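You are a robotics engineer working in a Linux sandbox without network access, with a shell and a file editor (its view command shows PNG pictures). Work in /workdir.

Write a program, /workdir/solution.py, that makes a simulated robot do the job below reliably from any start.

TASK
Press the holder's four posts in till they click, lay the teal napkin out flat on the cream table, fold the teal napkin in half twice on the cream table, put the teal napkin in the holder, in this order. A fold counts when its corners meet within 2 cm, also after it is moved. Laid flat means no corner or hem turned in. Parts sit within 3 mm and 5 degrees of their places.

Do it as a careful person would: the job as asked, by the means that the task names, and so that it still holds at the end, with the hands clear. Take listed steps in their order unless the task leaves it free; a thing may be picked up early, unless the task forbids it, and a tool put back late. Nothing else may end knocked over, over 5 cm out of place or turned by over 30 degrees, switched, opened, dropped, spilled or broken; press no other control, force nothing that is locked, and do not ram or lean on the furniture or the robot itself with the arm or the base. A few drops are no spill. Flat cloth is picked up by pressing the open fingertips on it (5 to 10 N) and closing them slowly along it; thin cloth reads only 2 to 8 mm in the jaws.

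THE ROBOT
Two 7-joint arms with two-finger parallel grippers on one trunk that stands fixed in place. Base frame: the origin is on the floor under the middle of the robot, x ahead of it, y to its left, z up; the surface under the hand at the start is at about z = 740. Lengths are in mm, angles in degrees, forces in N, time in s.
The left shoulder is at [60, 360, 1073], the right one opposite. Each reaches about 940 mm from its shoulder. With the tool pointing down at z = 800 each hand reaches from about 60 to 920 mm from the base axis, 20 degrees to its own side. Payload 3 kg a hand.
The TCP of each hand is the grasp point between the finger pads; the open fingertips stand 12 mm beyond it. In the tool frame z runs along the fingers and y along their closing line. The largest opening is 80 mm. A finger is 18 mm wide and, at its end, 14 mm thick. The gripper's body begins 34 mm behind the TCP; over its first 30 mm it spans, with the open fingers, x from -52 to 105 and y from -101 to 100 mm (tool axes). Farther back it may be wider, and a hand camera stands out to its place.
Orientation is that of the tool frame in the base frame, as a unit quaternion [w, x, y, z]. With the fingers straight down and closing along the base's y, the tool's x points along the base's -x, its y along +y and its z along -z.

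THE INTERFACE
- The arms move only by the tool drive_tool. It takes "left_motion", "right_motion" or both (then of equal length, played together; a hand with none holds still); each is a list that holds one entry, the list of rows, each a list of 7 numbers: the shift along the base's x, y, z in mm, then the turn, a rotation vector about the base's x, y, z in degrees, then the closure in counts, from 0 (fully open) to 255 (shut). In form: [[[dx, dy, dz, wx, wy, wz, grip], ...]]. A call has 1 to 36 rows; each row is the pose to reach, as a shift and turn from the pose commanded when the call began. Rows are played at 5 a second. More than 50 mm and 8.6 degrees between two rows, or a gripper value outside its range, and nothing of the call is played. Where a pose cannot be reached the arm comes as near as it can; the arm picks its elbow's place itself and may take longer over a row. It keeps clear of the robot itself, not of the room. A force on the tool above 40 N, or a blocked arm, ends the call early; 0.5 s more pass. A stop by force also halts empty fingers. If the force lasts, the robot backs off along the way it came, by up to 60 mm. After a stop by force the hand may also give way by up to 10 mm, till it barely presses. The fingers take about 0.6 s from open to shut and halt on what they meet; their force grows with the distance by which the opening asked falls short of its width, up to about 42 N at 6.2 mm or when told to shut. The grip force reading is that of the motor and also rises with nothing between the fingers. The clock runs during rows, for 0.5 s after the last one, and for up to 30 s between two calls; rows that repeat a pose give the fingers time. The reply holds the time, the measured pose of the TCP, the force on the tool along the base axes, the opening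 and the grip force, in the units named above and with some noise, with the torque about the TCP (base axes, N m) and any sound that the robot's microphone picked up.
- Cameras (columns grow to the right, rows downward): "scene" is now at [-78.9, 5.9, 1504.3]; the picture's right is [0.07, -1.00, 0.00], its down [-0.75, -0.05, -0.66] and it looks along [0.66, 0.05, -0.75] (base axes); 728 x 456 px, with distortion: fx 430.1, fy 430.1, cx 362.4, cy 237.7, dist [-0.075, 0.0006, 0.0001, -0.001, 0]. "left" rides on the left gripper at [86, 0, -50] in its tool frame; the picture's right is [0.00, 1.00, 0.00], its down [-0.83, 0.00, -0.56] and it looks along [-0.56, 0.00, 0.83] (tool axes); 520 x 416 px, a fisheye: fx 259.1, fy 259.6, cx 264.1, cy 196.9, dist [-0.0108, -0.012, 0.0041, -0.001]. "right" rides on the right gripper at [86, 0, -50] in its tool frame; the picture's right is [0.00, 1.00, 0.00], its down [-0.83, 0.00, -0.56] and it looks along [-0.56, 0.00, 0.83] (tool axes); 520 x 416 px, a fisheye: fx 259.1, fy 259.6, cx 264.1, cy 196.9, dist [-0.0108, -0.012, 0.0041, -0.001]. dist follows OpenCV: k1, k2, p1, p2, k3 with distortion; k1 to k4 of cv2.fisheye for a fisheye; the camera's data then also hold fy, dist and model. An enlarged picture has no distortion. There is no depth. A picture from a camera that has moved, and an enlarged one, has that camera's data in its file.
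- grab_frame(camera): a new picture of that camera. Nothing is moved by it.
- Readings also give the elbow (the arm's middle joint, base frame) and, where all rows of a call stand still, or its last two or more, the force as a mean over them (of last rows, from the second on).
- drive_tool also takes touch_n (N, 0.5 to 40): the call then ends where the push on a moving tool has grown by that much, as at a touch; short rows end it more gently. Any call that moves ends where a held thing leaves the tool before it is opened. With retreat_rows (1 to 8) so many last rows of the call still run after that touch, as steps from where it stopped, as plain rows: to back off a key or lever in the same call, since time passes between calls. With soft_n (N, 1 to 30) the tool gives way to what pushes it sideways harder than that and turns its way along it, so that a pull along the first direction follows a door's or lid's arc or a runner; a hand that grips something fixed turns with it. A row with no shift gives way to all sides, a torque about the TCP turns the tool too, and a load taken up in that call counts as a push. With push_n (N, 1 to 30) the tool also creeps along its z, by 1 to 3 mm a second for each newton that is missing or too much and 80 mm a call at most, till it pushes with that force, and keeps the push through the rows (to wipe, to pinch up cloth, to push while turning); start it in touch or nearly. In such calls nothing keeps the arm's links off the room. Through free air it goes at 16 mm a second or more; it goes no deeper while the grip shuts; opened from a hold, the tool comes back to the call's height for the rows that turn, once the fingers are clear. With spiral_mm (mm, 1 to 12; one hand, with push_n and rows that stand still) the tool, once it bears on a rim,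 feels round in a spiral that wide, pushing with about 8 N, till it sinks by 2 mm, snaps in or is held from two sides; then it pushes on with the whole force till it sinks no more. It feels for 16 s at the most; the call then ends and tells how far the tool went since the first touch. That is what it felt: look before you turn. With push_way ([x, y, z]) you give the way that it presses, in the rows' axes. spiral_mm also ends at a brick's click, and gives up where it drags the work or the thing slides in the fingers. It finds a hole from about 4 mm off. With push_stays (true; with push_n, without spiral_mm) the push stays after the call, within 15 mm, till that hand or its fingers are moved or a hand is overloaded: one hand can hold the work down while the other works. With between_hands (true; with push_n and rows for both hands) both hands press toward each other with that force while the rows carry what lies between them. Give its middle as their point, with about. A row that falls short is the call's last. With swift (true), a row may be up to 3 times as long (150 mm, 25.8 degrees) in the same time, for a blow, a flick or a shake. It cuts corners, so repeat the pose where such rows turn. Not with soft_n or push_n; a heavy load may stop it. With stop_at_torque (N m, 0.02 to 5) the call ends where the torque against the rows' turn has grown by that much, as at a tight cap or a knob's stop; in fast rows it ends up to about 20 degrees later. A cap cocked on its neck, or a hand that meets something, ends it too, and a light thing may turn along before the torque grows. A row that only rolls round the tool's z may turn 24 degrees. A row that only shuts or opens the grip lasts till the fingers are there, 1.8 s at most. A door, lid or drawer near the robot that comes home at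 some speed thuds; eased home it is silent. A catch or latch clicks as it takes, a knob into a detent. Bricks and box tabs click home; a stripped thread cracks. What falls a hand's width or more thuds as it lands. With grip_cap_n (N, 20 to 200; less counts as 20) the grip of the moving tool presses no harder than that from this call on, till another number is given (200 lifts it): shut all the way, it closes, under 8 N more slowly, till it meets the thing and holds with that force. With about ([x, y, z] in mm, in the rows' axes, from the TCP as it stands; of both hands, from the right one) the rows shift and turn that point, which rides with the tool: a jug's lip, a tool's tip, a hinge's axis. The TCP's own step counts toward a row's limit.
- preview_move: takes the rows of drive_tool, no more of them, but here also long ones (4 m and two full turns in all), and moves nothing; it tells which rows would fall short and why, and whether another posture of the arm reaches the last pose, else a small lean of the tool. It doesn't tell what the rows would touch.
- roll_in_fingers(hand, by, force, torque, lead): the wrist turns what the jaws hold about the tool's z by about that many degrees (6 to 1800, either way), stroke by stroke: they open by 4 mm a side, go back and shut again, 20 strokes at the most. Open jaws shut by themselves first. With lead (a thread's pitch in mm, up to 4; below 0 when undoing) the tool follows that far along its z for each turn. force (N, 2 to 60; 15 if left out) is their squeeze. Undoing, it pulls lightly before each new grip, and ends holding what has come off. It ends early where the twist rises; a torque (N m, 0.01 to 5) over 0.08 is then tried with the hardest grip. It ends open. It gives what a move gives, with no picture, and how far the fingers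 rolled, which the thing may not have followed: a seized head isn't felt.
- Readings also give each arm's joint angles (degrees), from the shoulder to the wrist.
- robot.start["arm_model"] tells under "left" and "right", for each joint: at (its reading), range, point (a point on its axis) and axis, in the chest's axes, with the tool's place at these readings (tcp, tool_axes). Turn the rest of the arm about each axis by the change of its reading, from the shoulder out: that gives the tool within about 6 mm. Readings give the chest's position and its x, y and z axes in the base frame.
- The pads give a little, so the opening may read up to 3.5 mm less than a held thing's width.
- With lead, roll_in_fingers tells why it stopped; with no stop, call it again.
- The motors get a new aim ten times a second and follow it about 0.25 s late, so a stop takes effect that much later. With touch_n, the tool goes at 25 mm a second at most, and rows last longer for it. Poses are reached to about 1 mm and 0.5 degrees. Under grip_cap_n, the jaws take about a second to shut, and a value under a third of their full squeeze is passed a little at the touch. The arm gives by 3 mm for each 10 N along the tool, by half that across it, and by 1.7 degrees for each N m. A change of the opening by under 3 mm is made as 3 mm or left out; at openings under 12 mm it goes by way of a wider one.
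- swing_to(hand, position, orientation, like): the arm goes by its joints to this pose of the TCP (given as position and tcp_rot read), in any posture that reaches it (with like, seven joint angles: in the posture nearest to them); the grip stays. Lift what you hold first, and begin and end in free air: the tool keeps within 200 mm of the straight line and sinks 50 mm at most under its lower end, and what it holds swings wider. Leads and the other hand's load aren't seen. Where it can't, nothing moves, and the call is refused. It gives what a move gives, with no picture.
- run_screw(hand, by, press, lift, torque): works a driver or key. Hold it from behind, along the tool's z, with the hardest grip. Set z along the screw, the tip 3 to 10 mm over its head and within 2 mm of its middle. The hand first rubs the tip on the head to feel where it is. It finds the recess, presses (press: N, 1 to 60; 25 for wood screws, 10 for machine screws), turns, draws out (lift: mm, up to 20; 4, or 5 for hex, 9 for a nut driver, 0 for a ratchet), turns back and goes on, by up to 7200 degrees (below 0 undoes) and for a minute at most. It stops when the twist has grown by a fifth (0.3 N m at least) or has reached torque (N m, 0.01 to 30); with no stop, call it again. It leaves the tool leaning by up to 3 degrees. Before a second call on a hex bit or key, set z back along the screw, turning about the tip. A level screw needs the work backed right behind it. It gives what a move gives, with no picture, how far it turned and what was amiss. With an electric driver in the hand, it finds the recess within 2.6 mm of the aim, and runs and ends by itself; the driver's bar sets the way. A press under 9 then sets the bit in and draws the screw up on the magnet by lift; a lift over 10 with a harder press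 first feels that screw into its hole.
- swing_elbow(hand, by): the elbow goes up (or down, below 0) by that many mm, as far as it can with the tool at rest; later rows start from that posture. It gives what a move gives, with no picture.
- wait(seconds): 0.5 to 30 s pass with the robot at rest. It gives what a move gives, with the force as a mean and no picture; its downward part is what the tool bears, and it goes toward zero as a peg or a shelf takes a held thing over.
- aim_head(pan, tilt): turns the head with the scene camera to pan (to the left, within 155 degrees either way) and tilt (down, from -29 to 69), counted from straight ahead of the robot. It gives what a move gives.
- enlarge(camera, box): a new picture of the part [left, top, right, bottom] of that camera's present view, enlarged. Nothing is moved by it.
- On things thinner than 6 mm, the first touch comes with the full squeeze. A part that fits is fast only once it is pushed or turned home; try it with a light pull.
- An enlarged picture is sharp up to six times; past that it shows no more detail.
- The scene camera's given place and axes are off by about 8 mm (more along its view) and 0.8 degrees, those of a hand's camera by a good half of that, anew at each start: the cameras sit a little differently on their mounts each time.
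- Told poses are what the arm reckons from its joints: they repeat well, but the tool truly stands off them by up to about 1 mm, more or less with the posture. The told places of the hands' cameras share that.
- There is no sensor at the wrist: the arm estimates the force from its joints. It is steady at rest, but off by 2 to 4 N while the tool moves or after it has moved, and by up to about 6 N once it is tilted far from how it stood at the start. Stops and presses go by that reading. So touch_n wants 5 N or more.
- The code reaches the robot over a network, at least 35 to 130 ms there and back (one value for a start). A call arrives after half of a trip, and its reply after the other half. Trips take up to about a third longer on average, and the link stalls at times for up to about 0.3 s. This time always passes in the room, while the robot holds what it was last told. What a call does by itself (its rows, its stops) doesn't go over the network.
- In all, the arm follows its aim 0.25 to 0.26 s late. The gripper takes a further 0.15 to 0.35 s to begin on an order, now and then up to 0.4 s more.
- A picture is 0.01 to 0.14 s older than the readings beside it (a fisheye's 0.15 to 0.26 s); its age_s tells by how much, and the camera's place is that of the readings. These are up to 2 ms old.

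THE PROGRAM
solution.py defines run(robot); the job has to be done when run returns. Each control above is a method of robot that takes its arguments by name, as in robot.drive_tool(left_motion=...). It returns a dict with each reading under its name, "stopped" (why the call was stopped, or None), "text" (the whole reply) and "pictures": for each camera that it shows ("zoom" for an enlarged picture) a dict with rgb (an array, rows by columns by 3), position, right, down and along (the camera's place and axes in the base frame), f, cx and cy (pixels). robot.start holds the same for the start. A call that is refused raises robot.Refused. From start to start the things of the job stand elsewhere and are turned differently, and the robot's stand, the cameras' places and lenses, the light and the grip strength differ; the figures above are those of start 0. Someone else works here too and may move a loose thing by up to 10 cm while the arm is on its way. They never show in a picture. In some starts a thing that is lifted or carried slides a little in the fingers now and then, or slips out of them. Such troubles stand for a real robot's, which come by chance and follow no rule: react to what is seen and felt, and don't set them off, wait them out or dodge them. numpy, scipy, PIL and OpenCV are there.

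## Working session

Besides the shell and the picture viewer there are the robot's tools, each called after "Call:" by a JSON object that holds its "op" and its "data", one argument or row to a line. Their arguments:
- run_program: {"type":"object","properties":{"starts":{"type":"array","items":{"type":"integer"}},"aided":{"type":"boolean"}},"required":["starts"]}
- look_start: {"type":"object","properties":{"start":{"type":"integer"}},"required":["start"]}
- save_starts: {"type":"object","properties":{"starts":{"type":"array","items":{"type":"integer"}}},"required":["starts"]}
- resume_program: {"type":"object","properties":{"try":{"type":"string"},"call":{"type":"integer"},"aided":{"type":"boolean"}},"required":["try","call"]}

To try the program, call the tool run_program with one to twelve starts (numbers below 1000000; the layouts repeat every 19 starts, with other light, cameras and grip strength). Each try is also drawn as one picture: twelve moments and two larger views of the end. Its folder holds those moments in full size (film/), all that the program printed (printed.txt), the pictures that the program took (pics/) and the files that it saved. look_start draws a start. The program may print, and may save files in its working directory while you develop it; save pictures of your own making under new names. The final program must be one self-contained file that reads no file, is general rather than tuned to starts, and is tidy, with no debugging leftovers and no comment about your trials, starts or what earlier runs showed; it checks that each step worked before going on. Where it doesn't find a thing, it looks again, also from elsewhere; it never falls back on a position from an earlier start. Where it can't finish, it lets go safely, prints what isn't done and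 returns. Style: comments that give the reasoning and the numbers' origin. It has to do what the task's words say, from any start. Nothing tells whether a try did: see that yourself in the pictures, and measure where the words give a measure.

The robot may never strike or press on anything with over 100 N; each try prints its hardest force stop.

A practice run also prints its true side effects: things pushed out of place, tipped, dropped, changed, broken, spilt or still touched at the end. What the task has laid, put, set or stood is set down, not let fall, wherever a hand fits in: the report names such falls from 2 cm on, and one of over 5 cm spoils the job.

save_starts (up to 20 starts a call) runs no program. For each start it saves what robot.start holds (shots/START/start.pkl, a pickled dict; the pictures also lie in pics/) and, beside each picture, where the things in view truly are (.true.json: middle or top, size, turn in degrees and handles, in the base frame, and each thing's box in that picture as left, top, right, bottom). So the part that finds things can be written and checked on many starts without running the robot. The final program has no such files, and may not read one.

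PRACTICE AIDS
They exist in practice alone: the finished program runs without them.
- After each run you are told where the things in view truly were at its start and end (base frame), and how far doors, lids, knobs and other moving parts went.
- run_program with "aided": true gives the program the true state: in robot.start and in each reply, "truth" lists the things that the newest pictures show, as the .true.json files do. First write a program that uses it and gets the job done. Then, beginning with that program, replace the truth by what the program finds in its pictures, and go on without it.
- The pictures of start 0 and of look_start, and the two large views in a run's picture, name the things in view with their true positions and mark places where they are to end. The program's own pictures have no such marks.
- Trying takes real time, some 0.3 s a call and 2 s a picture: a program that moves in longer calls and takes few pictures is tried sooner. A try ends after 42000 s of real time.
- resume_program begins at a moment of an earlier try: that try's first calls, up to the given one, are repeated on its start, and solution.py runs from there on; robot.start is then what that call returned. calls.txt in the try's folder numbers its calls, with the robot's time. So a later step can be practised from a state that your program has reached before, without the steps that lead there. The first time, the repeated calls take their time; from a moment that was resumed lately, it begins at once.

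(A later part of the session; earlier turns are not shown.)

```bash
cd /workdir; cat src/g_napkin.py src/h_main.py
```

```text
# ---- Steps 2 to 4: the napkin ----

WIDEST_HOLD = 340.0     # two corners of a hem are held about 310 apart
FOLD_HANG = 170.0       # how deep a half hangs under the fingertips, less what is in the jaws
TEAL_AREA = (NAPKIN - LINE) ** 2
POINTED = 28.5          # between the bluntness of an open corner and that of one turned in
NEAT, PASSABLE, ASKEW = 12.0, 17.0, 50.0
NEAREST_X = 310.0       # the hands fold up no closer to the trunk


class Napkin:
    """Lays the napkin flat, folds it twice and puts it in the holder."""

    def __init__(self, room):
        self.room, self.rig, self.hands = room, room.rig, Hands(room)
        self.near = room.table[0] - TABLE_SIZE[0] / 2
        self.laid = None    # where the hands last let go, and the way they were going
        self.rim = 0.0      # how much of the pale line shows along the last crease
        self.chance = np.random.default_rng(0)

    def clear_lane(self):
        """Slides the holder to the table's right edge; the work is done between it and the block."""
        room = self.room
        room.slide_holder(np.array([np.clip(room.holder[0], self.near + 150, 660),
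                                    room.table[1] - TABLE_SIZE[1] / 2 + 142, 90 * round(room.holder[2] / 90)]), 15.0, 8.0)
        room.refind_block()
        right = placed(rectangle(HOLDER_SIDE, HOLDER_SIDE), room.holder)[:, 1].max()
        left = placed(rectangle(*BLOCK_SIZE), room.block)[:, 1].min()
        room.lane = min(right + 280, max((right + left) / 2, left - 225))
        log("lane", round(self.room.lane), "near", round(self.near), "between", round(right), round(left)); dump_state(room)  # DEV

    def see(self, tag="", level=TABLE_Z + 2):
        """The napkin's outline from the head, which turns if it has to search."""
        room = self.room
        room.park()
        for aim in HEAD_AIMS:
            view, cream = room.look_from(aim), room.cream["scene"]
            rough = Outline(view, cream, room.table, level)
            if rough.found:
                low, high = rough.points.min(0) - 60, rough.points.max(0) + 60
                view = self.rig.enlarge(view, [(x, y, level) for x in (low[0], high[0]) for y in (low[1], high[1])])
                outline = Outline(view, cream, room.table, level)
                if outline.found:
                    keep(room, tag, view); log("SEE", tag, outline.box.round(), round(outline.length), round(outline.width), "fill", round(outline.fill, 3), "cell", round(outline.least_cell, 2), "area", round(outline.area / 1000), "C", sum(t.true for t in outline.tips), told(self.rig), "t", round(self.rig.now["time_s"]))  # DEV
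                    return outline
        raise Trouble("the napkin is not to be seen")

    def sight(self, outline, pinches, poses):
        """Hovers and returns each hand's (view, shift of the cloth from the outline); None if that fails."""
        if not self.hands.hover(pinches, poses):
            log("  hover failed", self.hands.poses())  # DEV
            return None
        sights = {}
        for hand, pinch in pinches.items():
            view = self.room.look(hand)
            shift, agreement = outline.shift_to(view, self.room.cream[hand], pinch.place)
            keep(self.room, "hover", view, hand); log("  shift", hand, shift, round(agreement, 2))  # DEV
            if agreement < 0.5:     # it has been moved; cloth that is in its place scores 0.8 and more
                return None
            sights[hand] = view, shift
        # Closer than 150 mm the arms dodge each other, and the left one meets the wall: so the hands keep their gap.
        hold = Hold(poses)
        if 0 < hold.gap < 175:
            line = left_of(heading(hold.angle))
            mean = np.mean([shift @ line for _, shift in sights.values()])
            sights = {hand: (view, shift + (mean - shift @ line) * line) for hand, (view, shift) in sights.items()}
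        return sights

    def lay_way(self, hold, end, angle, length, hang, way=1):
        """The way that lifts a cloth of that length, which hangs `hang` deep, and lays it down behind the hands.

        They stop at `end`. Where the reach allows, the hem first touches on a slope of 1 in 3, so it trails and
        cannot tuck under; from then on the hands go ahead faster than they sink, which draws the cloth straight.
        """
        ahead = way * heading(angle)
        for lead in (125, 90, 60, 35, 10):
            start = end - (length + lead) * ahead
            if start[0] > NEAREST_X and hold.poses(start, TOUCH_Z + hang + 35, angle):
                break
        marks = ((length + lead, hang + 5), (length - 25, hang - 50), (55, 32), (22, 9), (0, 8))
        return (hold.lift_way(start, TOUCH_Z + hang + 35, angle),
                [hold.poses(end - back * ahead, TOUCH_Z + z, angle) for back, z in marks])

    # -- laying it flat --

    def open_corner(self, place, out):
        """Brushes out the corner near that place; returns where it is, and whether it then ends in a point."""
        room, found = self.room, None
        for brushed in (False, True):
            stroke = self.hands.stroke(place, out)
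            if stroke is None:
                break
            hand, way = stroke
            room.park([OTHER[hand]])
            room.travel(hand, way[0].at_height(TRAVEL_Z), rest=1)
            view = room.look(hand)
            found = find_corner(view, room.cream[hand], place, out)
            keep(room, "corner", view, hand); log("  corner", hand, place.astype(int), found and (found[0].astype(int), found[1]), corner_truth(self.rig, view, place))  # DEV
            if found is None:
                break
            way, place = [pose.moved(at(found[0] - place, 0)) for pose in way], found[0]
            if not brushed and all(room.clear(hand, pose, 0.0) for pose in way):
                room.travel(hand, way[0].at_height(TRAVEL_Z))
                self.hands.brush(hand, way)
        return place, found is not None and found[1] < POINTED

    def trailed(self, place):
        """How far behind the hands a place lay when they last let go."""
        return 0.0 if self.laid is None else (self.laid[0] - place) @ self.laid[1]

    def lay_flat(self):
        """Takes the napkin up and lays it down till it lies flat, and returns its outline."""
        tucks, by_hem = 0, False
        for _ in range(20):
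            outline = self.see("s0")
            if outline.area > 0.72 * TEAL_AREA and outline.fill > 0.83:
                # Corners that were held by their tips may have turned under; a brush would set that crease.
                every = by_hem or outline.least_cell > 0.78 and outline.area > 0.96 * TEAL_AREA
                corners = [self.open_corner(tip.place, out) for tip, out in sorted(outline.corners(), key=lambda c: c[1][1])
                           if tip.opening < 135 and (every or self.trailed(tip.place) > 190)]
                blunt = [place for place, pointed in corners if not pointed]
                outline = self.see("s0b")
                # A hem turned in leaves its cells under 0.7; ridges left by the fingers take them to 0.72 at worst.
                if (len(corners) == 4 and not blunt and outline.least_cell > 0.7 and outline.fill > 0.935
                        and outline.area > 0.955 * TEAL_AREA):
                    log('FLAT')  # DEV
                    return outline
                for tip in outline.tips:
                    tip.blunt = any(dist(tip.place, place) < 45 for place in blunt)
                tucks += outline.area > 0.85 * TEAL_AREA and any(self.trailed(place) > 190 for place in blunt)
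                log(" blunt", [b.astype(int) for b in blunt], "tucks", tucks)  # DEV
            for _, pinches, angle, way in self.moves(outline):
                by_hem = any(next(iter(pinches.values())).sweep)
                # A corner that stays turned in after hanging free is creased under; face down, it can be brushed open.
                flip = tucks >= (1 if by_hem else 3)
                if self.spread(outline, pinches, angle, -way if flip else way):
                    log(" flipped" * flip)  # DEV
                    tucks, by_hem = (0, False) if flip else (tucks, by_hem)
                    break
            else:
                raise Trouble("no part of the napkin can be reached")
        raise Trouble("the napkin would not lie flat")

    def tip_worth(self, tip):
        """How likely a tip is one of the napkin's corners; they hang lowest, so they trail when it is laid down."""
        if tip.blunt:
            return 0.0
        return ((3.0 if tip.true else np.interp(tip.opening, (60, 100, 140), (1.6, 1.0, 0.2)))
                + np.interp(self.trailed(tip.place), (70, 220), (0, 2)))

    def pair_worth(self, outline, a, b):
        """How likely two tips are the ends of one hem; from those the napkin hangs flat."""
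        span, line = dist(a.place, b.place), unit(b.place - a.place)
        worth = self.tip_worth(a) + self.tip_worth(b) + np.interp(span, (150, 340, 390, 430), (0, 1.5, 1.5, -3))
        # Between opposite corners the outline is much longer than a hem.
        worth += np.interp(abs(wrap(a.along - b.along, outline.girth)), (400, 480), (0, -5))
        # A true corner's hems run off at 135 degrees to its way out.
        return worth + sum(np.interp(tip.out @ way, (-0.96, -0.86, -0.5, -0.2), (-2, 1.5, 1.5, 0))
                           for tip, way in ((a, line), (b, -line)) if tip.true)

    def tip_pinch(self, tip):
        """A blunt tip may be a corner that is turned in; the pinch keeps behind that, or it would set the crease."""
        depth = 48 if tip.blunt else 28 if tip.true else np.interp(tip.opening, (100, 115), (28, 48))
        return Pinch(tip.place - depth * tip.out, angle_of(tip.out) + 90, slack=60)

    def hem_pinches(self, left, right, inward):
        """Each hand rakes its corner along the hem, so that nothing is left beyond the fingers to turn over."""
        along = unit(left.place - right.place)
        return {hand: Pinch(tip.place - SIDE[hand] * (PINCH_JAWS / 2 + 3) * along + 4 * inward,
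                            angle_of(inward), sweep=-SIDE[hand] * along * PINCH_JAWS / 2)
                for hand, tip in (("left", left), ("right", right))}

    def moves(self, outline):
        """(worth, pinches, angle, way) of the ways to take the napkin up and lay it down more open.

        An edge is drawn the way it faces, so the cloth doesn't turn over in the fingers.
        """
        moves = []
        for left, right in itertools.permutations(outline.tips, 2):
            span, angle = dist(left.place, right.place), wrap(angle_of(left.place - right.place) - 90)
            pinches = {"left": self.tip_pinch(left), "right": self.tip_pinch(right)}
            # The arms need more room when one hand is behind the other, and most with the right one ahead.
            if dist(*(pinch.place for pinch in pinches.values())) < np.interp(angle, (-60, -30, 35, 60), (260, 165, 165, 210)):
                continue
            if -60 < angle < 100:
                worth = self.pair_worth(outline, left, right) - abs(angle) / 50
                way = 1 if ((left.place + right.place) / 2 - outline.middle) @ heading(angle) > 0 else -1
                moves.append((worth, pinches, 0, way))
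                if (300 < span < 385 and outline.area > 0.63 * TEAL_AREA
                        and all(tip.opening < 122 and not tip.blunt for tip in (left, right))):
                    moves.append((worth + 3, self.hem_pinches(left, right, -way * heading(angle)), 0, way))
        for tip, hand, angle in itertools.product(outline.tips, HANDS, (-35, -15)):
            moves.append((self.tip_worth(tip) - 1.5 - angle / 70, {hand: self.tip_pinch(tip)}, angle, 1))
        # Some chance keeps a move that achieved nothing from coming again and again.
        return sorted(moves, key=lambda move: -move[0] - 0.6 * self.chance.random())

    def spread(self, outline, pinches, angle, way):
        """Takes the napkin up by those pinches, draws it taut and lays it down; False if no way is found."""
        hands = self.hands
        size = (350.0, 320.0) if len(pinches) == 2 else (450.0, 420.0)
        end = np.array([max(780, self.near + 400) if way > 0 else max(400, self.near + 20), self.room.lane])
        end[1] += 200 * heading(angle)[1]

        def route(hold):
            lift = self.lay_way(hold, end, angle, *size, way)[0]
            hold.gap = hold.gap and max(hold.gap, 290.0 if any(pinches["left"].sweep) else WIDEST_HOLD)
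            return lift + self.lay_way(hold, end, angle, *size, way)[1]

        poses = hands.plan(pinches, route)
        if poses is None:
            return False
        log(" move", "hem" if any(next(iter(pinches.values())).sweep) else "tips", way, {h: p.place.astype(int) for h, p in pinches.items()})  # DEV
        sights = self.sight(outline, pinches, poses)
        if sights is None:
            return True
        poses = {hand: pose.moved(at(sights[hand][1], 0)) for hand, pose in poses.items()}
        hands.pinch(poses)
        for hand, pose in poses.items():
            deeper = pose.moved(at(12 * unit(outline.middle - pose.p[:2]), 0))
            if not hands.holds(hand) and self.room.clear(hand, deeper, 56.0):
                hands.pinch({hand: deeper}, 56.0)
        if all(map(hands.holds, poses)):
            if hands.carry(route(Hold(hands.poses()))[:5], 200):
                hands.draw_taut(WIDEST_HOLD, 8.0)
            log("  hang", round(Hold(hands.poses()).gap), [self.rig.width(h) for h in poses], told(self.rig))  # DEV
            hands.carry(self.lay_way(Hold(hands.poses()), end, angle, *size, way)[1], 150)
            self.laid = end, way * heading(angle)
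        hands.let_go()
        return True

    # -- folding --

    def fold(self, outline, across, insets, jaws, middle, angle):
        """Halves the napkin: both hands pinch the crease and lift it, so the halves hang together, and lay it down.

        `across` is about the direction square to the crease. The folded cloth comes to lie round `middle`,
        with the crease toward `angle`. False if nothing was moved.
        """
        hands = self.hands
        ahead = outline.side(across)[0]
        along, reach = outline.side(across + 90)

        def route(hold):
            return sum(self.lay_way(hold, middle + 73 * heading(angle), angle, NAPKIN / 2 - 5, FOLD_HANG), [])

        for inset in insets:
            pinches = {hand: Pinch(outline.box[:2] + SIDE[hand] * (reach - inset[hand]) * along, angle_of(along), jaws, push=9)
                       for hand in HANDS}
            poses = hands.plan(pinches, route)
            if poses and (inset is insets[-1] or not any(pose.tilt for pose in poses.values())):
                break
        sights = poses and self.sight(outline, pinches, poses)
        if not sights:
            log("  no fold", poses)  # DEV
            return False
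        # The napkin's middle runs along one edge of its middle line: the edge toward the bordered hem.
        offset = LINE / 2 * outline.bordered_way(ahead)
        for hand, (view, shift) in sights.items():
            place = pinches[hand].place + shift
            line = find_line(view, self.room.cream[hand], place - SIDE[hand] * 10 * along, ahead)
            place = place + offset + (0 if line is None else (line - place) @ ahead * ahead)
            poses[hand] = poses[hand].moved(at(place - pinches[hand].place, 0))
        self.rim = 6.0 if offset @ heading(Hold(poses).angle) > 0 else 0.0
        log("  centring", centring(self.rig, poses, ahead, offset))  # DEV
        hands.pinch(poses)
        self.lay_folded(route, jaws, angle, 110)
        return True

    def lay_folded(self, route, jaws, angle, speed):
        """Lifts the pinched crease and lays the cloth down along a route."""
        hands = self.hands
        if all(map(hands.holds, HANDS)):
            way = route(Hold(hands.poses()))
            hands.carry(way[:5], 120, rest=4)
            for h in HANDS: keep(self.room, "hang", self.rig.look(h), h)  # DEV
            log("  hang", [self.rig.width(h) for h in HANDS], told(self.rig))  # DEV
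            hands.carry(way[5:], speed)
        # The trailing fingers stand still as the jaws open, so the crease falls forward.
        hands.let_go(dict.fromkeys(HANDS, jaws / 2 * heading(angle)))

    def fold_first(self, outline):
        """Lays the strip aslant: the hands can't stand behind each other as close as the second fold needs."""
        insets = [{"left": 18, "right": right} for right in (18, 32, 46, 60)]
        return self.fold(outline, 0, insets, 60.0, np.array([max(575, self.near + 215), self.room.lane - 20]), -50)

    def fold_second(self, outline):
        """Wider jaws, for the lower layer's ridge rises less than the upper one's."""
        inset = dict.fromkeys(HANDS, outline.width / 2 - 78)
        return self.fold(outline, outline.box[2], [inset], 72.0, np.array([575.0, 165.0]), 0)

    def strip_misfit(self, outline):
        """About how far the corners are from meeting: each half sticks out by half of it."""
        return max(abs(outline.length - 367), 2 * abs(outline.width - 187), 400 * (0.955 - outline.fill))

    def square_misfit(self, outline):
        return max(2 * abs(outline.length - 190), 2 * abs(outline.width - 183), 400 * (0.955 - outline.fill))

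    def lay_strip_again(self, outline):
        self.lay_again(outline, np.array([max(575, self.near + 215), self.room.lane - 20]), -50, 160)

    def lay_square_again(self, outline):
        self.lay_again(outline, np.array([575.0, 165.0]), 0, 75)

    # -- into the holder --

    def fetch_holder(self):
        """Slides the holder to where both hands reach it, to the right of the folded napkin."""
        room = self.room
        room.slide_holder(np.array([np.clip(room.holder[0], self.near + 150, 590), -140.0, 90 * round(room.holder[2] / 90)]))

    def take_crease(self, outline, facing, spacing, route, angle, speed):
        """Takes the folded napkin up by its crease, which stands up aslant, and lays it down along a route."""
        hands = self.hands
        out, reach = outline.side(facing)
        for jaws, depth, sweep, push in ((34.0, 9, 5, 0), (44.0, 7, 22, PINCH_PUSH)):
            log("  crease", jaws, depth, sweep, push, "rim", self.rim)  # DEV
            inward = (depth - self.rim) * -out
            pinches = {hand: Pinch(outline.box[:2] + reach * out + inward + SIDE[hand] * spacing * left_of(out),
                                   angle_of(out) + 90, jaws, -sweep * out, push=push) for hand in HANDS}
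            poses = hands.plan(pinches, route)
            sights = poses and self.sight(outline, pinches, poses)
            if not sights:
                log("  no crease", poses)  # DEV
                return False
            for hand, (view, shift) in sights.items():
                guess = pinches[hand].place - inward + shift
                edge = find_edge(view, self.room.cream[hand], guess, out)
                log("  edge", guess, edge)  # DEV
                poses[hand] = poses[hand].moved(at((guess if edge is None else edge) + inward - pinches[hand].place, 0))
            held = hands.pinch(poses)
            for h in HANDS: keep(self.room, "crease", self.rig.look(h), h)  # DEV
            self.lay_folded(route, jaws, angle, speed)
            if held:
                break
        return True

    def lay_again(self, outline, middle, angle, spacing):
        def route(hold):
            return sum(self.lay_way(hold, middle + 80 * heading(angle), angle, NAPKIN / 2 - 5, FOLD_HANG + 5), [])

        return self.take_crease(outline, angle, spacing, route, angle, 110)

    def load(self, outline):
        """Lays the napkin down between the posts; its hems come down just behind the nearest one."""
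        holder = self.room.holder
        angle = wrap(holder[2], 90)
        hang = FOLD_HANG
        marks = ((-95, hang + 70), (-102, hang + 5), (-55, hang - 15), (0, 112), (60, 38), (85, 14))

        def route(hold):
            lay = [hold.poses(holder[:2] + s * heading(angle), HOLDER_Z + TIP + z, angle) for s, z in marks]
            lift = hold.lift_way(holder[:2] + marks[0][0] * heading(angle), HOLDER_Z + TIP + marks[0][1], angle)
            return [hold.poses(hold.middle, HOLDER_Z + TIP + marks[0][1], hold.angle)] + [
                poses and {h: pose.at_height(HOLDER_Z + TIP + marks[0][1]) for h, pose in poses.items()} for poses in lift[1:]] + lay[1:]

        return self.take_crease(outline, 0, 76, route, angle, 70)

    def is_loaded(self, outline):
        own = (outline.points - self.room.holder[:2]) @ np.array([heading(self.room.holder[2]), heading(self.room.holder[2] + 90)]).T
        return np.abs(own).max() < 125 and outline.length < 205 and outline.width > 145 and outline.fill > 0.88

    def halve(self, outline, fold, lay_again, misfit):
        """Makes a fold and checks it; returns the folded napkin's outline, or None if it has come out wrong."""
        area = outline.area
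        for _ in range(3):
            fold(outline)
            outline = self.see(fold.__name__)
            if outline.area < 0.92 * area:     # else the crease has not been got hold of
                break
        for _ in range(2):
            log(" misfit", round(misfit(outline)))  # DEV
            if not NEAT < misfit(outline) < ASKEW:
                break
            lay_again(outline)
            outline = self.see("again")
        log(" misfit", round(misfit(outline)))  # DEV
        return outline if misfit(outline) < PASSABLE else None

    def put_in_holder(self):
        """True once the folded napkin is seen to lie between the posts."""
        for _ in range(3):
            self.fetch_holder()
            outline = self.see("fetched")
            if self.square_misfit(outline) > ASKEW:
                break
            self.load(outline)
            if self.is_loaded(self.see("loaded", HOLDER_Z + 6)):
                return True
        return False

    def run(self):
        """Where a step has failed its check, it all begins again with laying the napkin flat."""
        for _ in range(5):
            self.clear_lane()
            outline = self.halve(self.lay_flat(), self.fold_first, self.lay_strip_again, self.strip_misfit)
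            outline = outline and self.halve(outline, self.fold_second, self.lay_square_again, self.square_misfit)
            if outline and self.put_in_holder():
                return
        raise Trouble("the napkin is not folded and in the holder")
# ---- The job ----

def run(robot):
    room = Room(robot)
    left_to_do = ["posts pressed in", "napkin laid flat, folded twice and put in the holder"]
    try:
        if not (room.survey() or room.survey()):
            raise Trouble("the holder's holes could not be made out")
        Posts(room).run()
        left_to_do.pop(0)
        log("posts done", room.rig.now["time_s"])  # DEV
        Napkin(room).run()
        left_to_do.pop(0)
    except Trouble as trouble:
        print(f"Not done: {'; '.join(left_to_do)} ({trouble}).")
    if room.home is not None:
        room.slide_holder(room.home)
    room.park()
    Napkin(room).see("end", HOLDER_Z + 6)  # DEV
```

```bash
cd /workdir; cat src/z24.py src/zdev.py; cat src/e_shape.py
```

```text
def tc(n,cam='left'):
    n.rig.look(cam); C=corners(n.rig)
    if C is None: n.rig.look('scene'); C=corners(n.rig)
    return C
def kp(n,tag):
    for h in n.hands.pinches: keep(n.room,tag,n.rig.look(h),h); SAVED[-1]['poses']={k:(p.p,p.yaw,p.lean) for k,p in n.hands.poses().items()}
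    return corners(n.rig)
def s_way(hold,hem,angle,L):
    ahead=heading(angle); R=L-191; back=374-L
    for lead in (90,60,35,10):
        start=hem-lead*ahead
        if start[0]>NEAREST_X and hold.poses(start,TOUCH_Z+L+35,angle): break
    marks=[(-lead,L+10),(25,L-45)]+[(187+R*math.cos(a),R*math.sin(a)) for a in np.radians([76,95,114,133,150])]+[(back+4,50),(back,9)]
    return hold.lift_way(start,TOUCH_Z+L+35,angle)+[hold.poses(hem+s*ahead,TOUCH_Z+z,angle) for s,z in marks]
def errs(tag,C,pairs,angle):
    F=np.array([at(heading(angle),0),at(heading(angle+90),0),UP])
    log('ERR',tag,[(F@(C[i]-C[j])).round().astype(int).tolist() for i,j in pairs],'max',round(max(dist(p,q) for p in C for q in C)))
def fold1(n,hem,angle,foot=5.,inset=4.,iron=4,over=8.,stroke=False):
    H,rig=n.hands,n.rig; C=tc(n,'scene')[:,:2]; s=np.argsort(C[:,0]); N=sorted(s[:2],key=lambda k:-C[k,1]); Fa=sorted(s[2:],key=lambda k:-C[k,1])
    a=unit(C[N[0]]-C[N[1]]); ah=-left_of(a); jaws=44.
    P={h:Pinch(C[k]+inset*ah-SIDE[h]*(jaws/2+foot)*a,angle_of(ah),jaws,-SIDE[h]*jaws/2*a) for h,k in zip(HANDS,N)}
    route=lambda hold:s_way(hold,hem,angle,374-inset)
    poses=H.plan(P,route); log('FOLD1',foot,inset,iron,'t',rig.now['time_s'])
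    if poses is None or not H.hover(P,poses): log('no plan',poses); return None
    kp(n,'fhover')
    if not H.pinch(poses): H.let_go(); return None
    H.carry(route(Hold(H.poses()))[:5],180); H.draw_taut(Hold(H.poses()).gap+20,4.)
    H.carry(route(Hold(H.poses()))[5:-1],140); C=kp(n,'over'); hold=Hold(H.poses())
    A,B=C[Fa][:,:2]; a=unit(A-B); ah=-left_of(a); mid=(A+B)/2+inset*ah
    log('  over',C.astype(int).tolist(),'corr',(mid-hem).round(),round(angle_of(ah),1),'gap',round(hold.gap))
    H.carry([hold.poses(mid+2*ah,TOUCH_Z+30,angle_of(ah)),hold.poses(mid,TOUCH_Z+8,angle_of(ah))],50)
    pairs=list(zip(N,Fa)); errs('down',kp(n,'down'),pairs,angle)
    sw={h:SIDE[h]*(jaws+over)/2*a for h in HANDS}
    if iron: H.press(iron,HANDS); H.work_jaws(jaws+over,sw,8,push_n=iron,push_way=STRAIGHT_DOWN); H.shift(40*UP,speed=60); H.shift(60*UP)
    else: H.work_jaws(jaws,{h:SIDE[h]*jaws/2*a for h in HANDS},6); H.shift(40*UP,speed=60); H.shift(60*UP)
    C=kp(n,'after'); errs('after',C,pairs,angle)
    if stroke:
        st={h:Pose(at(C[k,:2]-SIDE[h]*75*a+12*ah,TOUCH_Z+6),p.yaw) for (h,p),k in zip(H.poses().items(),Fa)}
        H.descend(st,0.); H.press(3,HANDS); H.work_jaws(0.,{h:SIDE[h]*70*a for h in HANDS},12,push_n=3,push_way=STRAIGHT_DOWN); H.shift(40*UP,speed=60); H.shift(60*UP)
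        errs('stroked',kp(n,'after'),pairs,angle)
    n.see('fold'); return pairs
def fold2(n,pairs,hem,angle=0.,jaws=72.,foot=10.,inset=12.,push=12,iron=4,over=6.,shrink=6.):
    H,rig=n.hands,n.rig; C=tc(n,'scene')[:,:2]; free,held=map(list,pairs)
    A=C[held].mean(0); u=unit(C[free].mean(0)-A); a=left_of(u); o=n.see('s1'); W=o.width+6
    P={h:Pinch(c+(jaws/2+foot)*u,angle_of(a),jaws,jaws/2*u,push=push) for h,c in (('left',A-inset*a),('right',A-(inset+158)*a))}
    back=jaws+foot; route=lambda hold:s_way(hold,hem,angle,374-back)
    poses=H.plan(P,route); log('FOLD2',jaws,foot,inset,push,iron,'t',rig.now['time_s'])
    if poses is None or not H.hover(P,poses): log('no plan',poses,P['left'].place,P['right'].place,{h:H.stances(h,p) for h,p in P.items()}); return None
    kp(n,'fhover'); held_=H.pinch(poses); C=kp(n,'held')
    if not held_: H.let_go(); return None
    way=route(Hold(H.poses())); H.carry(way[:5],170); C=kp(n,'hang')
    log(' hang',[rig.width(h) for h in HANDS],(C-rig.pose('left').p).astype(int).tolist())
    H.carry(way[5:-1],130); C=kp(n,'over'); hold=Hold(H.poses()); ah=heading(angle); a=left_of(ah)
    mid=C[free].mean(0)[:2]+(back-shrink)*ah-(inset+hold.gap/2)*a
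    log('  over',(C-rig.pose('left').p).astype(int).tolist(),'corr',(mid-hem-back*ah).round())
    H.carry([hold.poses(mid-3*ah,TOUCH_Z+30,angle),hold.poses(mid,TOUCH_Z+10,angle)],40)
    pr=[(held[0],free[0]),(held[1],free[0]),(free[1],free[0])]; errs('down',kp(n,'down'),pr,angle)
    if iron: H.press(iron,HANDS); j=min(80,jaws+over); H.work_jaws(j,dict.fromkeys(HANDS,-ah*j/2),10,push_n=iron,push_way=STRAIGHT_DOWN)
    else: H.work_jaws(jaws,dict.fromkeys(HANDS,-ah*jaws/2),6)
    H.shift(40*UP,speed=60); H.shift(60*UP); errs('after',kp(n,'after'),pr,angle)
    n.see('fold'); return True
def run(robot):
    room=Room(robot); restore(room); n=Napkin(room); rig=room.rig; n.see('s0')
    mid=np.array([max(630,n.near+215),room.lane-15])
    pairs=fold1(n,mid-70*heading(-50),-50.)
    if pairs: fold2(n,pairs,np.array([490.,room.lane+50]))
SAVED=[]
def nap(rig):
    t=rig.now.get('truth') or []; t=t['things'] if isinstance(t,dict) else t
    return next((x for x in t if x['name']=='teal napkin'),None)
def corners(rig):
    n=nap(rig); return None if n is None else np.array(n['own_corners'])
def keep(room,tag,v,camera='scene'):
    SAVED.append(dict(tag=tag,camera=camera,picture=v.picture,mount=room.rig.mount[camera],cream=room.cream[camera],truth=nap(room.rig),table=room.table,holder=room.holder,block=room.block))
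    pickle.dump(SAVED,open('seen.pkl','wb'))
def dump_state(room):
    pickle.dump(dict(mount=room.rig.mount,cream=room.cream,table=room.table,holder=room.holder,block=room.block,home=room.home,lane=room.lane,seated=room.seated),open('state.pkl','wb'))
def restore(room):
    import base64
    s=pickle.loads(base64.b64decode(STATE)); room.rig.mount.update(s.pop('mount')); room.__dict__.update(s); dump_state(room)
def told(rig):
    n=nap(rig)
    if n is None: return ''
    C=np.array(n['own_corners']); d=lambda i,j: round(dist(C[i],C[j]))
    return f"| open {n['lies_open']} top {n['top_z']:.0f} hems {d(0,1)} {d(1,2)} {d(2,3)} {d(3,0)} diag {d(0,2)} {d(1,3)} z {C[:,2].astype(int)}"
def centring(rig,poses,ahead,offset):
    C=corners(rig)
    if C is None: return ''
    C=C[:,:2]; s=C@ahead; lo,hi=C[s<s.mean()],C[s>=s.mean()]; a=left_of(ahead); out=[]
    for h,p in poses.items():
        f=lambda S: np.interp(p.p[:2]@a,*zip(*sorted((c@a,c@ahead) for c in S))) if np.ptp(S@a)>100 else (S@ahead).mean()
        out.append(round(float(p.p[:2]@ahead-(f(lo)+f(hi))/2),1))
    return out,'border ok' if (C[0]-C.mean(0))@offset>0 else 'BORDER WRONG'
HOLDERS=np.array([[604, -82], [653, -169], [452, -187], [489, -148], [570, -197], [602, -277], [557, -118], [490, -12], [662, -166], [627, -216], [660, -147], [669, -214], [530, -87], [694, -195], [519, -75], [468, -175], [546, -122], [789, -148], [729, -228]])
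def K(room): return int(np.argmin(np.linalg.norm(HOLDERS-room.home[:2],axis=1)))
def corner_truth(rig,view,place):
    C=corners(rig)
    if C is None: return ''
    k=int(np.argmin(np.linalg.norm(C[:,:2]-place,axis=1))); out=unit(C[k,:2]-C[:,:2].mean(0))
    return f"c{k} out {(C[k,:2]-place)@out:.0f} z {C[k,2]-740:.0f}"
# ---- Making out the napkin ----

NAPKIN = 372.0      # its side; pale lines part it into four by four cells
CELL = 84.0         # the teal of a cell
LINE = 9.0          # the pale line on two sides of each cell; so two hems have a pale border and two have none


class Tip:
    """A point of the outline: its place, the way out from it, its opening angle, and how far round it lies."""

    def __init__(self, place, out, opening, along):
        self.place, self.out, self.opening, self.along = place, out, opening, along
        self.true = False   # whether it is one of the napkin's own corners
        self.blunt = False  # whether a close look has shown it to be turned in
    def __repr__(self): return f"{'C' if self.true else 't'}{self.place.astype(int)}"  # DEV


def teal_in(view, cream, grid):
    """Which points of a grid the view shows as teal: over about half of the napkin's own tint."""
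    tint = view.sample(grid, tints(view, cream))[..., 0] * seen(view, grid)
    return tint < (min(-0.15, 0.45 * np.median(tint[tint < -0.15])) if np.any(tint < -0.15) else -0.15)


class Outline:
    """The napkin as one view shows it, taken to lie at one height."""

    def __init__(self, view, cream, table, level=TABLE_Z + 2):
        chart = self.chart = Chart(table, np.array([360.0, 510.0]), 1.5)
        self.view, self.cream, self.level = view, cream, level
        self.teal = teal_in(view, cream, chart.grid(level)) & chart.mask(placed(rectangle(*TABLE_SIZE), table))
        # Closing by 14 mm bridges the pale lines.
        size = 2 * round(7 / chart.step) + 1
        whole = cv2.morphologyEx(self.teal.astype(np.uint8), cv2.MORPH_CLOSE,
                                 cv2.getStructuringElement(cv2.MORPH_ELLIPSE, (size, size)))
        contours = cv2.findContours(whole, cv2.RETR_EXTERNAL, cv2.CHAIN_APPROX_NONE)[0]
        contour = max(contours, key=cv2.contourArea, default=np.zeros((1, 1, 2), np.int32))
        self.area = cv2.contourArea(contour) * chart.step ** 2
        self.found = self.area > CELL ** 2
        if self.found:
            points = ndimage.gaussian_filter1d(chart.places(contour[:, 0]), 1.0, axis=0, mode="wrap")
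            way = np.r_[0, np.cumsum(np.linalg.norm(np.roll(points, -1, 0) - points, axis=1))]
            marks = np.arange(0, way[-1], 2.0)
            self.points = np.transpose([np.interp(marks, way[:-1], column, period=way[-1]) for column in points.T])
            self.mask, self.girth = chart.mask(self.points), way[-1]
            self.middle = chart.places(np.argwhere(self.mask).mean(0)[::-1])
            self.tips = self.find_tips()
            self.mark_corners()
            middle, sides, angle = cv2.minAreaRect(self.points.astype(np.float32))
            self.box = np.array([*middle, wrap(angle + 90 * (sides[0] < sides[1]), 180)])    # along its length
            self.length, self.width = max(sides), min(sides)
            self.fill = self.area / np.prod(sides)

    def find_tips(self):
        """The outline's points, judged over 40 mm to each side."""
        back, ahead = np.roll(self.points, 20, 0) - self.points, np.roll(self.points, -20, 0) - self.points
        back, ahead = (v / np.linalg.norm(v, axis=1, keepdims=True) for v in (back, ahead))
        turn = np.degrees(np.arctan2(ahead[:, 0] * back[:, 1] - ahead[:, 1] * back[:, 0], np.sum(ahead * back, 1)))
        opening = (turn * np.sign(cv2.contourArea(self.points.astype(np.float32), True))) % 360
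        sharp = (opening == ndimage.minimum_filter1d(opening, 25, mode="wrap")) & (opening < 150)
        return [Tip(self.points[i], unit(-back[i] - ahead[i]), opening[i], 2.0 * i) for i in np.flatnonzero(sharp)]

    def mark_corners(self):
        """A true corner is the tip of a whole cell; a fold cuts its cells short."""
        labels, count = ndimage.label(ndimage.binary_erosion(self.teal & self.mask))
        # The sixteenth largest patch as a share of a cell; the erosion takes 0.07 off it.
        self.least_cell = np.sort(np.r_[np.zeros(16), np.bincount(labels.ravel())[1:]])[-16] * (self.chart.step / CELL) ** 2
        for label in range(1, count + 1):
            cell = self.chart.places(np.argwhere(labels == label)[:, ::-1]).astype(np.float32)
            if not 0.55 < len(cell) * (self.chart.step / CELL) ** 2 < 1.25:
                continue
            box = cv2.minAreaRect(cell)
            fill = len(cell) * self.chart.step ** 2 / np.prod(box[1])
            if fill < 0.72 or min(box[1]) < 0.7 * CELL or max(box[1]) > 1.2 * CELL:
                continue
            for tip in self.tips:
                for vertex in cv2.boxPoints(box):
                    out = unit(vertex - box[0])
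                    if dist(vertex, tip.place) < 17 and tip.opening < 120 and out @ tip.out > 0.9:
                        tip.true, tip.out = True, out

    def corners(self):
        """The tips that lie outermost along the four diagonals of its box, each with that diagonal."""
        ways = [heading(self.box[2] + turn) for turn in (45, 135, 225, 315)]
        return [(max(self.tips, key=lambda tip: tip.place @ out), out) for out in ways]

    def depth(self, place):
        """How far inside the outline a place lies."""
        return cv2.pointPolygonTest(self.points.astype(np.float32), (float(place[0]), float(place[1])), True)

    def side(self, angle):
        """The way out from the box's side that faces nearest to that angle, and how far out that side lies."""
        turn = 90 * round((angle - self.box[2]) / 90)
        return heading(self.box[2] + turn), (self.width if turn % 180 else self.length) / 2

    def bordered_way(self, along):
        """Of a direction and its opposite, the one whose hem has the pale border: darker and bluer than the table."""
        image = tints(self.view, self.cream, 0.5)
        own = (self.points - self.box[:2]) @ np.array([along, left_of(along)]).T

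        def paleness(sign):
            hem = self.points[(sign * own[:, 0] > np.max(sign * own[:, 0]) - 25)
                              & (np.abs(own[:, 1]) < np.abs(own[:, 1]).max() - 30)]
            lines = hem[:, None] + sign * np.array([3, 5, 7, 15, 18, 21])[:, None] * along
            t = self.view.sample(np.dstack([lines, np.full(lines.shape[:2], self.level)]), image)
            return np.median(np.sum((t[:, :3] - t[:, 3:])[..., [0, 2]], axis=(1, 2)))

        log("  border", round(paleness(1) / 3, 2), round(paleness(-1) / 3, 2))  # DEV
        return min((1, -1), key=paleness) * along

    def shift_to(self, view, cream, place):
        """How far a closer view puts the cloth round that place from here, and how well the two then agree."""
        patch, wide = Chart(place, 90.0, 1.5), Chart(place, 111.0, 1.5)
        grid = patch.grid(self.level)
        close = (teal_in(view, cream, grid) - 0.5) * seen(view, grid)
        cells = self.chart.cells(wide.grid(0)).astype(np.float32)
        own = cv2.remap(self.teal.astype(np.float32), cells[..., 0], cells[..., 1], cv2.INTER_LINEAR) - 0.5
        _, best, _, cell = cv2.minMaxLoc(cv2.matchTemplate(own, close.astype(np.float32), cv2.TM_CCORR))
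        return patch.origin - wide.places(cell), best / max(np.sum(close ** 2), 1.0)


def find_corner(view, cream, place, out):
    """The cloth's outermost point near a place, pale border included, and its width 6 mm behind that; or None.

    An open corner is 14 to 27 mm wide there, one that is turned in 30 and more.
    """
    steps = np.arange(-70.0, 70.1, 0.5)
    grid = place + steps[:, None, None] * out + steps[:, None] * left_of(out)
    grid = np.dstack([grid, np.full(grid.shape[:2], TABLE_Z + 2)])
    teal, visible = teal_in(view, cream, grid), seen(view, grid)
    tint, gap = view.sample(grid, tints(view, cream))[..., 0], ndimage.distance_transform_edt(~teal) * 0.5
    table = (gap > 16) & (gap < 30) & visible
    if not (teal.any() and table.any()):
        return None
    # The border is bluer than the table by 0.06 and more.
    cloth = ndimage.binary_opening((tint < np.median(tint[table]) - 0.04) & (gap < 14) & visible, iterations=3)
    end = max(np.flatnonzero(cloth.sum(1) > 2), default=0)
    if not 12 <= end < len(steps) - 1:
        return None
    return grid[end - 6][cloth[end - 6]].mean(0)[:2] + 3 * out, cloth[end - 12].sum() * 0.5


def tint_across(view, cream, place, across):
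    """The red/green tint on a line of 60 mm through a place on the cloth: (steps along it, tints)."""
    steps = np.arange(-30.0, 30.1, 0.5)
    grid = place + steps[:, None] * across + np.arange(-8.0, 8.1, 2.0)[:, None, None] * left_of(across)
    grid = np.dstack([grid, np.full(grid.shape[:2], TABLE_Z + 4)])
    return steps, np.median(view.sample(grid, tints(view, cream))[..., 0], axis=0)


def find_line(view, cream, place, across):
    """The middle of the pale line that runs by a place, square to `across`; or None."""
    steps, tint = tint_across(view, cream, place, across)
    teal, peak = np.median(tint), ndimage.uniform_filter1d(tint, 12).argmax()
    pale = ndimage.label(tint > (teal + tint[peak]) / 2)[0]
    line = steps[pale == pale[peak]]
    log("  line", round(teal, 2), round(tint[peak], 2), line.min(), line.max())  # DEV
    if tint[peak] - teal < 0.12 or not 0.4 * LINE < np.ptp(line) < 1.8 * LINE:
        return None
    return place + line.mean() * across


def find_edge(view, cream, place, out):
    """Where the teal ends near a place, going that way out; or None."""
    steps, tint = tint_across(view, cream, place, out)
    teal = steps[tint < min(-0.15, 0.45 * tint.min())]
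    return place + teal.max() * out if len(teal) and teal.max() < steps[-1] else None
```

```bash
cd /workdir; cat src/c_room.py
```

```text
# ---- The work place ----

PARK = {"left": Pose([430.0, 380.0, 1250.0]), "right": Pose([430.0, -330.0, 1250.0])}  # out of the head's view
PARK_JOINTS = (0, -33, 0, 124, 0, 89, 0)
HEAD_AIMS = ((8, 44), (20, 52), (-8, 52), (8, 36))     # the first takes in the whole table
TRAVEL_Z = 890.0    # a carried post's foot then clears the other posts and the crumpled napkin (about 830)
POST_JAWS = 32.0    # leaves 9 mm a side round a post
HOLDER_GRIP_Z = 792.0   # the TCP at a seated post: the hand's body is then 13 mm over the others
# The hand's body with its camera, and the wrist above it (tool axes), from the robot's description.
HAND_BODY = np.array([[x, y, z] for x, y in ((-40, -101), (-40, 101), (40, 101), (110, 25), (110, -25), (40, -101))
                      for z in (-34, -100)] + [[-55, 0, -200], [55, 0, -200], [0, 55, -200], [0, -55, -200]], float)
HAND_BOXES = [((-40, -101, -100), (40, 101, -34)), ((-52, -30, -100), (110, 30, -34))]    # the same as two boxes


class Room:
    """What is known of the table and the rigid things on it, and safe ways round them."""

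    def __init__(self, robot):
        self.rig = Rig(robot)
        self.cream = {}
        self.table = self.holder = self.block = None
        self.seated = set()     # the holder's holes that have their posts
        self.in_block = []      # the block's seats that may hold a post
        self.lane = 0.0         # the y along which the napkin is worked
        self.home = None        # where the holder stood before it was slid anywhere

    # -- moving --

    def wall_gap(self, pose):
        """How far the hand stays inside the table's left, far and right edges, where walls and counter stand."""
        body = pose.p + HAND_BODY @ pose.rot.T
        u = heading(self.table[2])
        own = (body[:, :2] - self.table[:2]) @ np.array([u, left_of(u)]).T
        return min(TABLE_SIZE[0] / 2 - own[:, 0].max(), TABLE_SIZE[1] / 2 - np.abs(own[:, 1]).max())

    def leeway(self, pose, jaws):
        """How far hand and fingers stay from the standing posts and from the holder's and the block's rims.

        These all rise from the table, so where a pose is clear, the way straight down to it is clear too.
        """
        posts = [*placed(HOLES, self.holder)[list(self.seated)], *placed(SEATS, self.block)[list(set(self.in_block))]]
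        balls = [(*post, z, BALL_RADIUS) for post in posts
                 for z in np.linspace(HOLDER_Z, POST_FOOT_Z + POST_LENGTH - BALL_RADIUS, 7)]
        # The rims count from 4 mm under their tops, so that fingers may stand on those.
        boxes = placed(rectangle(HOLDER_SIDE, HOLDER_SIDE), self.holder), placed(rectangle(*BLOCK_SIZE), self.block)
        rims = np.vstack([np.linspace(box, np.roll(box, 1, 0), 30).reshape(-1, 2) for box in boxes])
        balls = np.vstack(balls + [np.c_[rims, np.tile([HOLDER_Z - 4, 0.0], (len(rims), 1))]])
        own = (balls[:, :3] - pose.p) @ pose.rot
        span = np.array([FINGER[0] / 2, jaws / 2 + FINGER[1] + 1])
        return min(np.min(np.linalg.norm(own - np.clip(own, low, high), axis=1) - balls[:, 3])
                   for low, high in HAND_BOXES + [(at(-span, -34), at(span, TIP))])

    def clear(self, hand, pose, jaws):
        """Whether a hand may stand there: within reach, its body off walls and table, and 3 mm off the rigid things."""
        return (reaches(hand, pose) and self.wall_gap(pose) > 0 and min(pose.p[2] + HAND_BODY @ pose.rot[2]) > TABLE_Z + 12
                and (pose.p[2] > TRAVEL_Z or self.leeway(pose, jaws) > 3))

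    def pose_at(self, hand, p, prefer=None, turns=range(-180, 181, 5), tilts=(0,), spare=0.0):
        """A pose at p that reach and walls allow, turned and tilted as little as may be; or None."""
        prefer = bearing(hand, p) if prefer is None else prefer
        for tilt in tilts:
            poses = [tilted(p, prefer + turn, tilt) for turn in turns]
            poses = [pose for pose in poses if reaches(hand, pose, spare) and self.wall_gap(pose) > -10]
            if poses:
                return min(poses, key=lambda pose: abs(pose.yaw - prefer) - 4 * min(self.wall_gap(pose), 10))
        return None

    def travel(self, hand, goal, height=TRAVEL_Z, **options):
        """Up, across and down to a pose. False if the hand was stopped or fell short."""
        start = self.rig.pose(hand)
        way = [goal]
        if goal.p[2] < height:
            way.insert(0, goal.at_height(height))
        if start.p[2] < height - 3:
            way.insert(0, start.at_height(height))
        if dist(start.p[:2], goal.p[:2]) < 25 and abs(start.yaw - goal.yaw) < 10:
            way = [goal]
        reply = self.rig.follow({hand: way}, **options)
        self.mind_elbow(hand)
        return not reply["stopped"] and dist(self.rig.pose(hand).p, goal.p) < 8

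    def mind_elbow(self, hand):
        """Untwists the left arm when its elbow, some 70 mm thick, strays toward the wall."""
        if hand == "left" and self.rig.now["left_elbow"][1] > self.table[1] + TABLE_SIZE[1] / 2 - 115:
            pose, joints = self.rig.pose(hand), list(self.rig.now["left_joint angles"])
            joints[0], joints[2] = -bearing(hand, pose.p), 0.0
            self.rig.swing(hand, pose, joints)

    def park(self, hands=HANDS):
        """Takes the hands out of the head's view; by the joints, which also resets the elbows."""
        away = {h: self.rig.pose(h) for h in hands if dist(self.rig.pose(h).p, PARK[h].p) > 10}
        # Such a swing may sink by 50 mm.
        low = {h: pose.at_height(TRAVEL_Z + 55) for h, pose in away.items() if pose.p[2] < TRAVEL_Z + 50}
        if low:
            self.rig.go(low)
        for hand in away:
            self.rig.swing(hand, PARK[hand], PARK_JOINTS)

    def settle(self, hand, goal):
        """Takes out the millimetre or two by which a long move ends off its goal."""
        for _ in range(3):
            if dist(self.rig.pose(hand).p, goal.p) > 0.5:
                self.rig.go({hand: goal}, rest=1)

    # -- looking --

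    def look_from(self, aim):
        """The head's view with that pan and tilt."""
        if dist(self.rig.now["head pan, tilt"], aim) > 1:
            self.rig.note(self.rig.robot.aim_head(pan=aim[0], tilt=aim[1]))
        return self.look("scene")

    def look_closely(self, outline):
        """An enlarged view from the head of that outline on the table."""
        return self.rig.enlarge(self.look("scene"), [at(p, TABLE_Z) for p in outline])

    def look(self, camera):
        view = self.rig.look(camera)
        if camera not in self.cream:
            # Before the table is found: the part ahead of the robot that any table it works at covers.
            area = (placed(rectangle(450, 750), (675, 75, 0)) if self.table is None
                    else placed(rectangle(*TABLE_SIZE), self.table))
            self.cream[camera] = cream_of(view, area)
        return view

    def find_things(self):
        """Table, holder and block from the head's camera, turning the head if one is missing."""
        for aim in HEAD_AIMS:
            view, cream = self.look_from(aim), self.cream["scene"]
            table = find_table(view, cream)
            holder = None if table is None else find_holder(view, cream, table)
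            block = None if holder is None else find_block(view, cream, table, holder)
            if block is not None:
                self.table, self.holder, self.block = table, holder, block
                return view
        raise Trouble("the table, the holder or the posts' block was not found")

    def survey(self):
        """Finds the things, and the cameras' mount errors from the holder's holes seen from several sides."""
        self.park()
        scene = self.find_things()
        sightings = []

        def sight(camera, view):
            holder = find_holder(view, self.cream[camera], self.table)
            if holder is not None:
                holder[2] = self.holder[2] + wrap(holder[2] - self.holder[2], 90)
                if dist(holder[:2], self.holder[:2]) < 60:
                    sightings.extend((camera, view.picture, k, view.project(at(place, HOLDER_Z)))
                                     for k, place in holes_in(view, holder).items())

        sight("scene", self.rig.enlarge(scene, [at(p, HOLDER_Z) for p in placed(rectangle(400, 400), self.holder)]))
        for hand in HANDS:
            away = heading(bearing(hand, self.holder))
            short = max(0.0, dist(self.holder[:2], SHOULDER[hand][:2]) - 720)
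            spot = self.holder[:2] - away * short
            spot[1] = max(spot[1], self.table[1] - TABLE_SIZE[1] / 2 + 150)
            for turn, z in ((40, 950), (-35, 1000), (-115, 1000)):
                self.travel(hand, Pose(at(spot, z), angle_of(away) + turn * SIDE[hand], away * min(short / 8, 15)), rest=1)
                sight(hand, self.look(hand))
            self.park([hand])
        if min(sum(s[0] == camera for s in sightings) for camera in self.rig.mount) < 3:
            return False
        mounts, holder = fit_mounts(sightings, self.holder)
        self.rig.mount.update(mounts)
        self.find_things()
        if dist(holder[:2], self.holder[:2]) < 8:
            self.holder = holder
        return True

    def refind_holder(self):
        """The holder's pose anew from the head, with its holes keeping their numbers."""
        self.park()
        for aim, loaded in itertools.product(HEAD_AIMS, (False, True)):
            holder = find_holder(self.look_from(aim), self.cream["scene"], self.table, loaded)
            if holder is not None:
                self.holder = np.r_[holder[:2], self.holder[2] + wrap(holder[2] - self.holder[2], 90)]
                return
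        raise Trouble("the holder is no longer to be seen")

    def refind_block(self):
        """The block's pose anew from the head, unless the closer look before still agrees with that."""
        self.park()
        block = find_block(self.look_from(HEAD_AIMS[0]), self.cream["scene"], self.table, self.holder)
        if block is not None and dist(block[:2], self.block[:2]) > 18:
            self.block = np.r_[block[:2], self.block[2] + wrap(block[2] - self.block[2], 180)]

    def grip_post(self, hand, pose, foot_z):
        """Shuts the jaws on the upright post near that pose, after a last look; False if it isn't there."""
        self.travel(hand, pose.at_height(foot_z + POST_LENGTH + 47), opening=POST_JAWS, rest=1)
        place, score = find_upright_post(self.look(hand), self.cream[hand], pose.p, foot_z, 16.0)
        if score < POST_SEEN:
            return False
        pose = Pose(at(place, pose.p[2]), pose.yaw, pose.lean)
        above = pose.at_height(foot_z + POST_LENGTH + TIP + 6)
        self.rig.go({hand: above})
        self.settle(hand, above)
        self.rig.go({hand: pose}, touch_n=8)
        if self.rig.pose(hand).p[2] < above.p[2] - 15:     # past the post's top, so it is between the fingers
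            self.settle(hand, pose)
            self.rig.set_jaws([hand], 0.0, rows=2)
        log("  grip", hand, pose, "w", self.rig.width(hand), "t", self.rig.now["time_s"])  # DEV
        if not self.holds_post(hand):
            self.let_go_post(hand)
        return self.holds_post(hand)

    def holds_post(self, hand):
        return abs(self.rig.width(hand) - 2 * POST_RADIUS) < 3.0

    def let_go_post(self, hand):
        self.rig.set_jaws([hand], POST_JAWS, rows=3)
        self.rig.go({hand: self.rig.pose(hand).at_height(TRAVEL_Z)}, speed=150)

    def slide_holder(self, goal, near=10.0, square=5.0):
        """Slides the holder by a seated post to within `near` mm and `square` degrees of a pose."""
        for _ in range(6):
            self.refind_holder()
            self.home = self.holder if self.home is None else self.home
            log("  slide: holder", self.holder, "goal", goal, devtruth(self.rig, "napkin holder"), "t", self.rig.now["time_s"])  # DEV
            if dist(self.holder[:2], goal[:2]) < near and abs(self.holder[2] - goal[2]) < square:
                return True
            move = next(filter(None, (self.holder_move(hand, self.holder + part * (goal - self.holder))
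                                      for part in (1.0, 0.5) for hand in HANDS[::-1])), None)
            if move is None:
                return False
            hand, start, end = move
            if self.grip_post(hand, start, POST_FOOT_Z):
                self.rig.go({hand: end}, speed=60)
                log("    slid", start, end, self.rig.force(hand), self.rig.now[hand + "_ft_torque"])  # DEV
                self.let_go_post(hand)
        return False

    def holder_move(self, hand, goal):
        """(hand, pose at a post, pose at that post's goal), or None.

        A round post turns in the jaws under about 0.25 N m, so the one is taken about which the
        table's friction has the least moment: in line with the shift, or off it to suit the turn.
        """
        shift, turn = goal[:2] - self.holder[:2], goal[2] - self.holder[2]
        spin = 103.0 ** 2 * math.radians(turn)      # friction acts 103 mm from such a square's middle on average

        def moment(k):
            arms = [placed(HOLES[k], pose) - pose[:2] for pose in (self.holder, goal)]
            return max(abs(spin - left_of(arm) @ shift) for arm in arms)

        for k in sorted(self.seated, key=moment):
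            here, there = (at(placed(HOLES[k], pose), HOLDER_GRIP_Z) for pose in (self.holder, goal))
            for swing in sorted(range(-100, 101, 10), key=abs):
                yaw = bearing(hand, here) + swing - turn / 2
                ends = Pose(here, yaw), Pose(there, yaw + turn)
                if all(reaches(hand, pose, 5.0) and self.wall_gap(pose) > 5 for pose in ends):
                    return (hand, *ends)
        return None

    def sight_block(self):
        """Takes the block's exact pose from close by, True if it could; if it has been moved, the head finds it again."""
        for _ in range(3):
            spot = at(self.block, 915.0)
            spot[1] = min(spot[1], self.table[1] + TABLE_SIZE[1] / 2 - 115)
            spot[:2] = within_reach("left", spot, 750.0)
            along = wrap(self.block[2], 180)
            pose = self.pose_at("left", spot, along, tilts=(0, -15))
            if pose is not None and self.travel("left", pose, rest=1):
                view, cream = self.look("left"), self.cream["left"]
                rough = find_block(view, cream, self.table, self.holder)
                if rough is not None:
                    rough[2] = self.block[2] + wrap(rough[2] - self.block[2], 180)
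                    exact = refine_block(view, cream, rough)
                    near = dist(rough[:2], self.block[:2]) < 40
                    self.block = rough if exact is None else exact
                    if exact is not None and near:
                        return True
                    continue
            self.refind_block()
        return False

    def teal_on_table(self, view, camera, chart):
        """The chart's cells where this view shows the napkin."""
        teal = view.sample(chart.grid(TABLE_Z + 1), tints(view, self.cream[camera]))[..., 0] < -0.15
        return teal & seen(view, chart.grid(TABLE_Z)) & chart.mask(placed(rectangle(*TABLE_SIZE), self.table))

    def level_at(self, p):
        """The height of what lies under a place: the holder's top or the table's."""
        outline = placed(rectangle(HOLDER_SIDE, HOLDER_SIDE), self.holder).astype(np.float32)
        return HOLDER_Z if cv2.pointPolygonTest(outline, (float(p[0]), float(p[1])), False) > 0 else TABLE_Z

    def open_spot(self, radius):
        """A place that both hands reach, with bare table for up to that radius round it."""
        chart = Chart(self.table, np.array([360.0, 510.0]), 5.0)
        bare = (chart.mask(placed(rectangle(*TABLE_SIZE), self.table))
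                & ~chart.mask(placed(rectangle(HOLDER_SIDE, HOLDER_SIDE), self.holder))
                & ~chart.mask(placed(rectangle(*BLOCK_SIZE), self.block))
                & ~self.teal_on_table(self.look("scene"), "scene", chart))
        space, places = ndimage.distance_transform_edt(bare) * chart.step, chart.grid(0)[..., :2]
        for hand in HANDS:
            span = np.linalg.norm(places - SHOULDER[hand][:2], axis=-1)
            space[(span > 740) | (span < 430)] = 0
        score = np.minimum(space, radius) - 0.02 * np.linalg.norm(places - self.holder[:2], axis=-1)
        return places[np.unravel_index(score.argmax(), score.shape)]


def within_reach(hand, p, radius):
    """The level place nearest to p that lies within that radius of the hand's shoulder."""
    out = np.asarray(p[:2]) - SHOULDER[hand][:2]
    return SHOULDER[hand][:2] + unit(out) * min(np.linalg.norm(out), radius)
```

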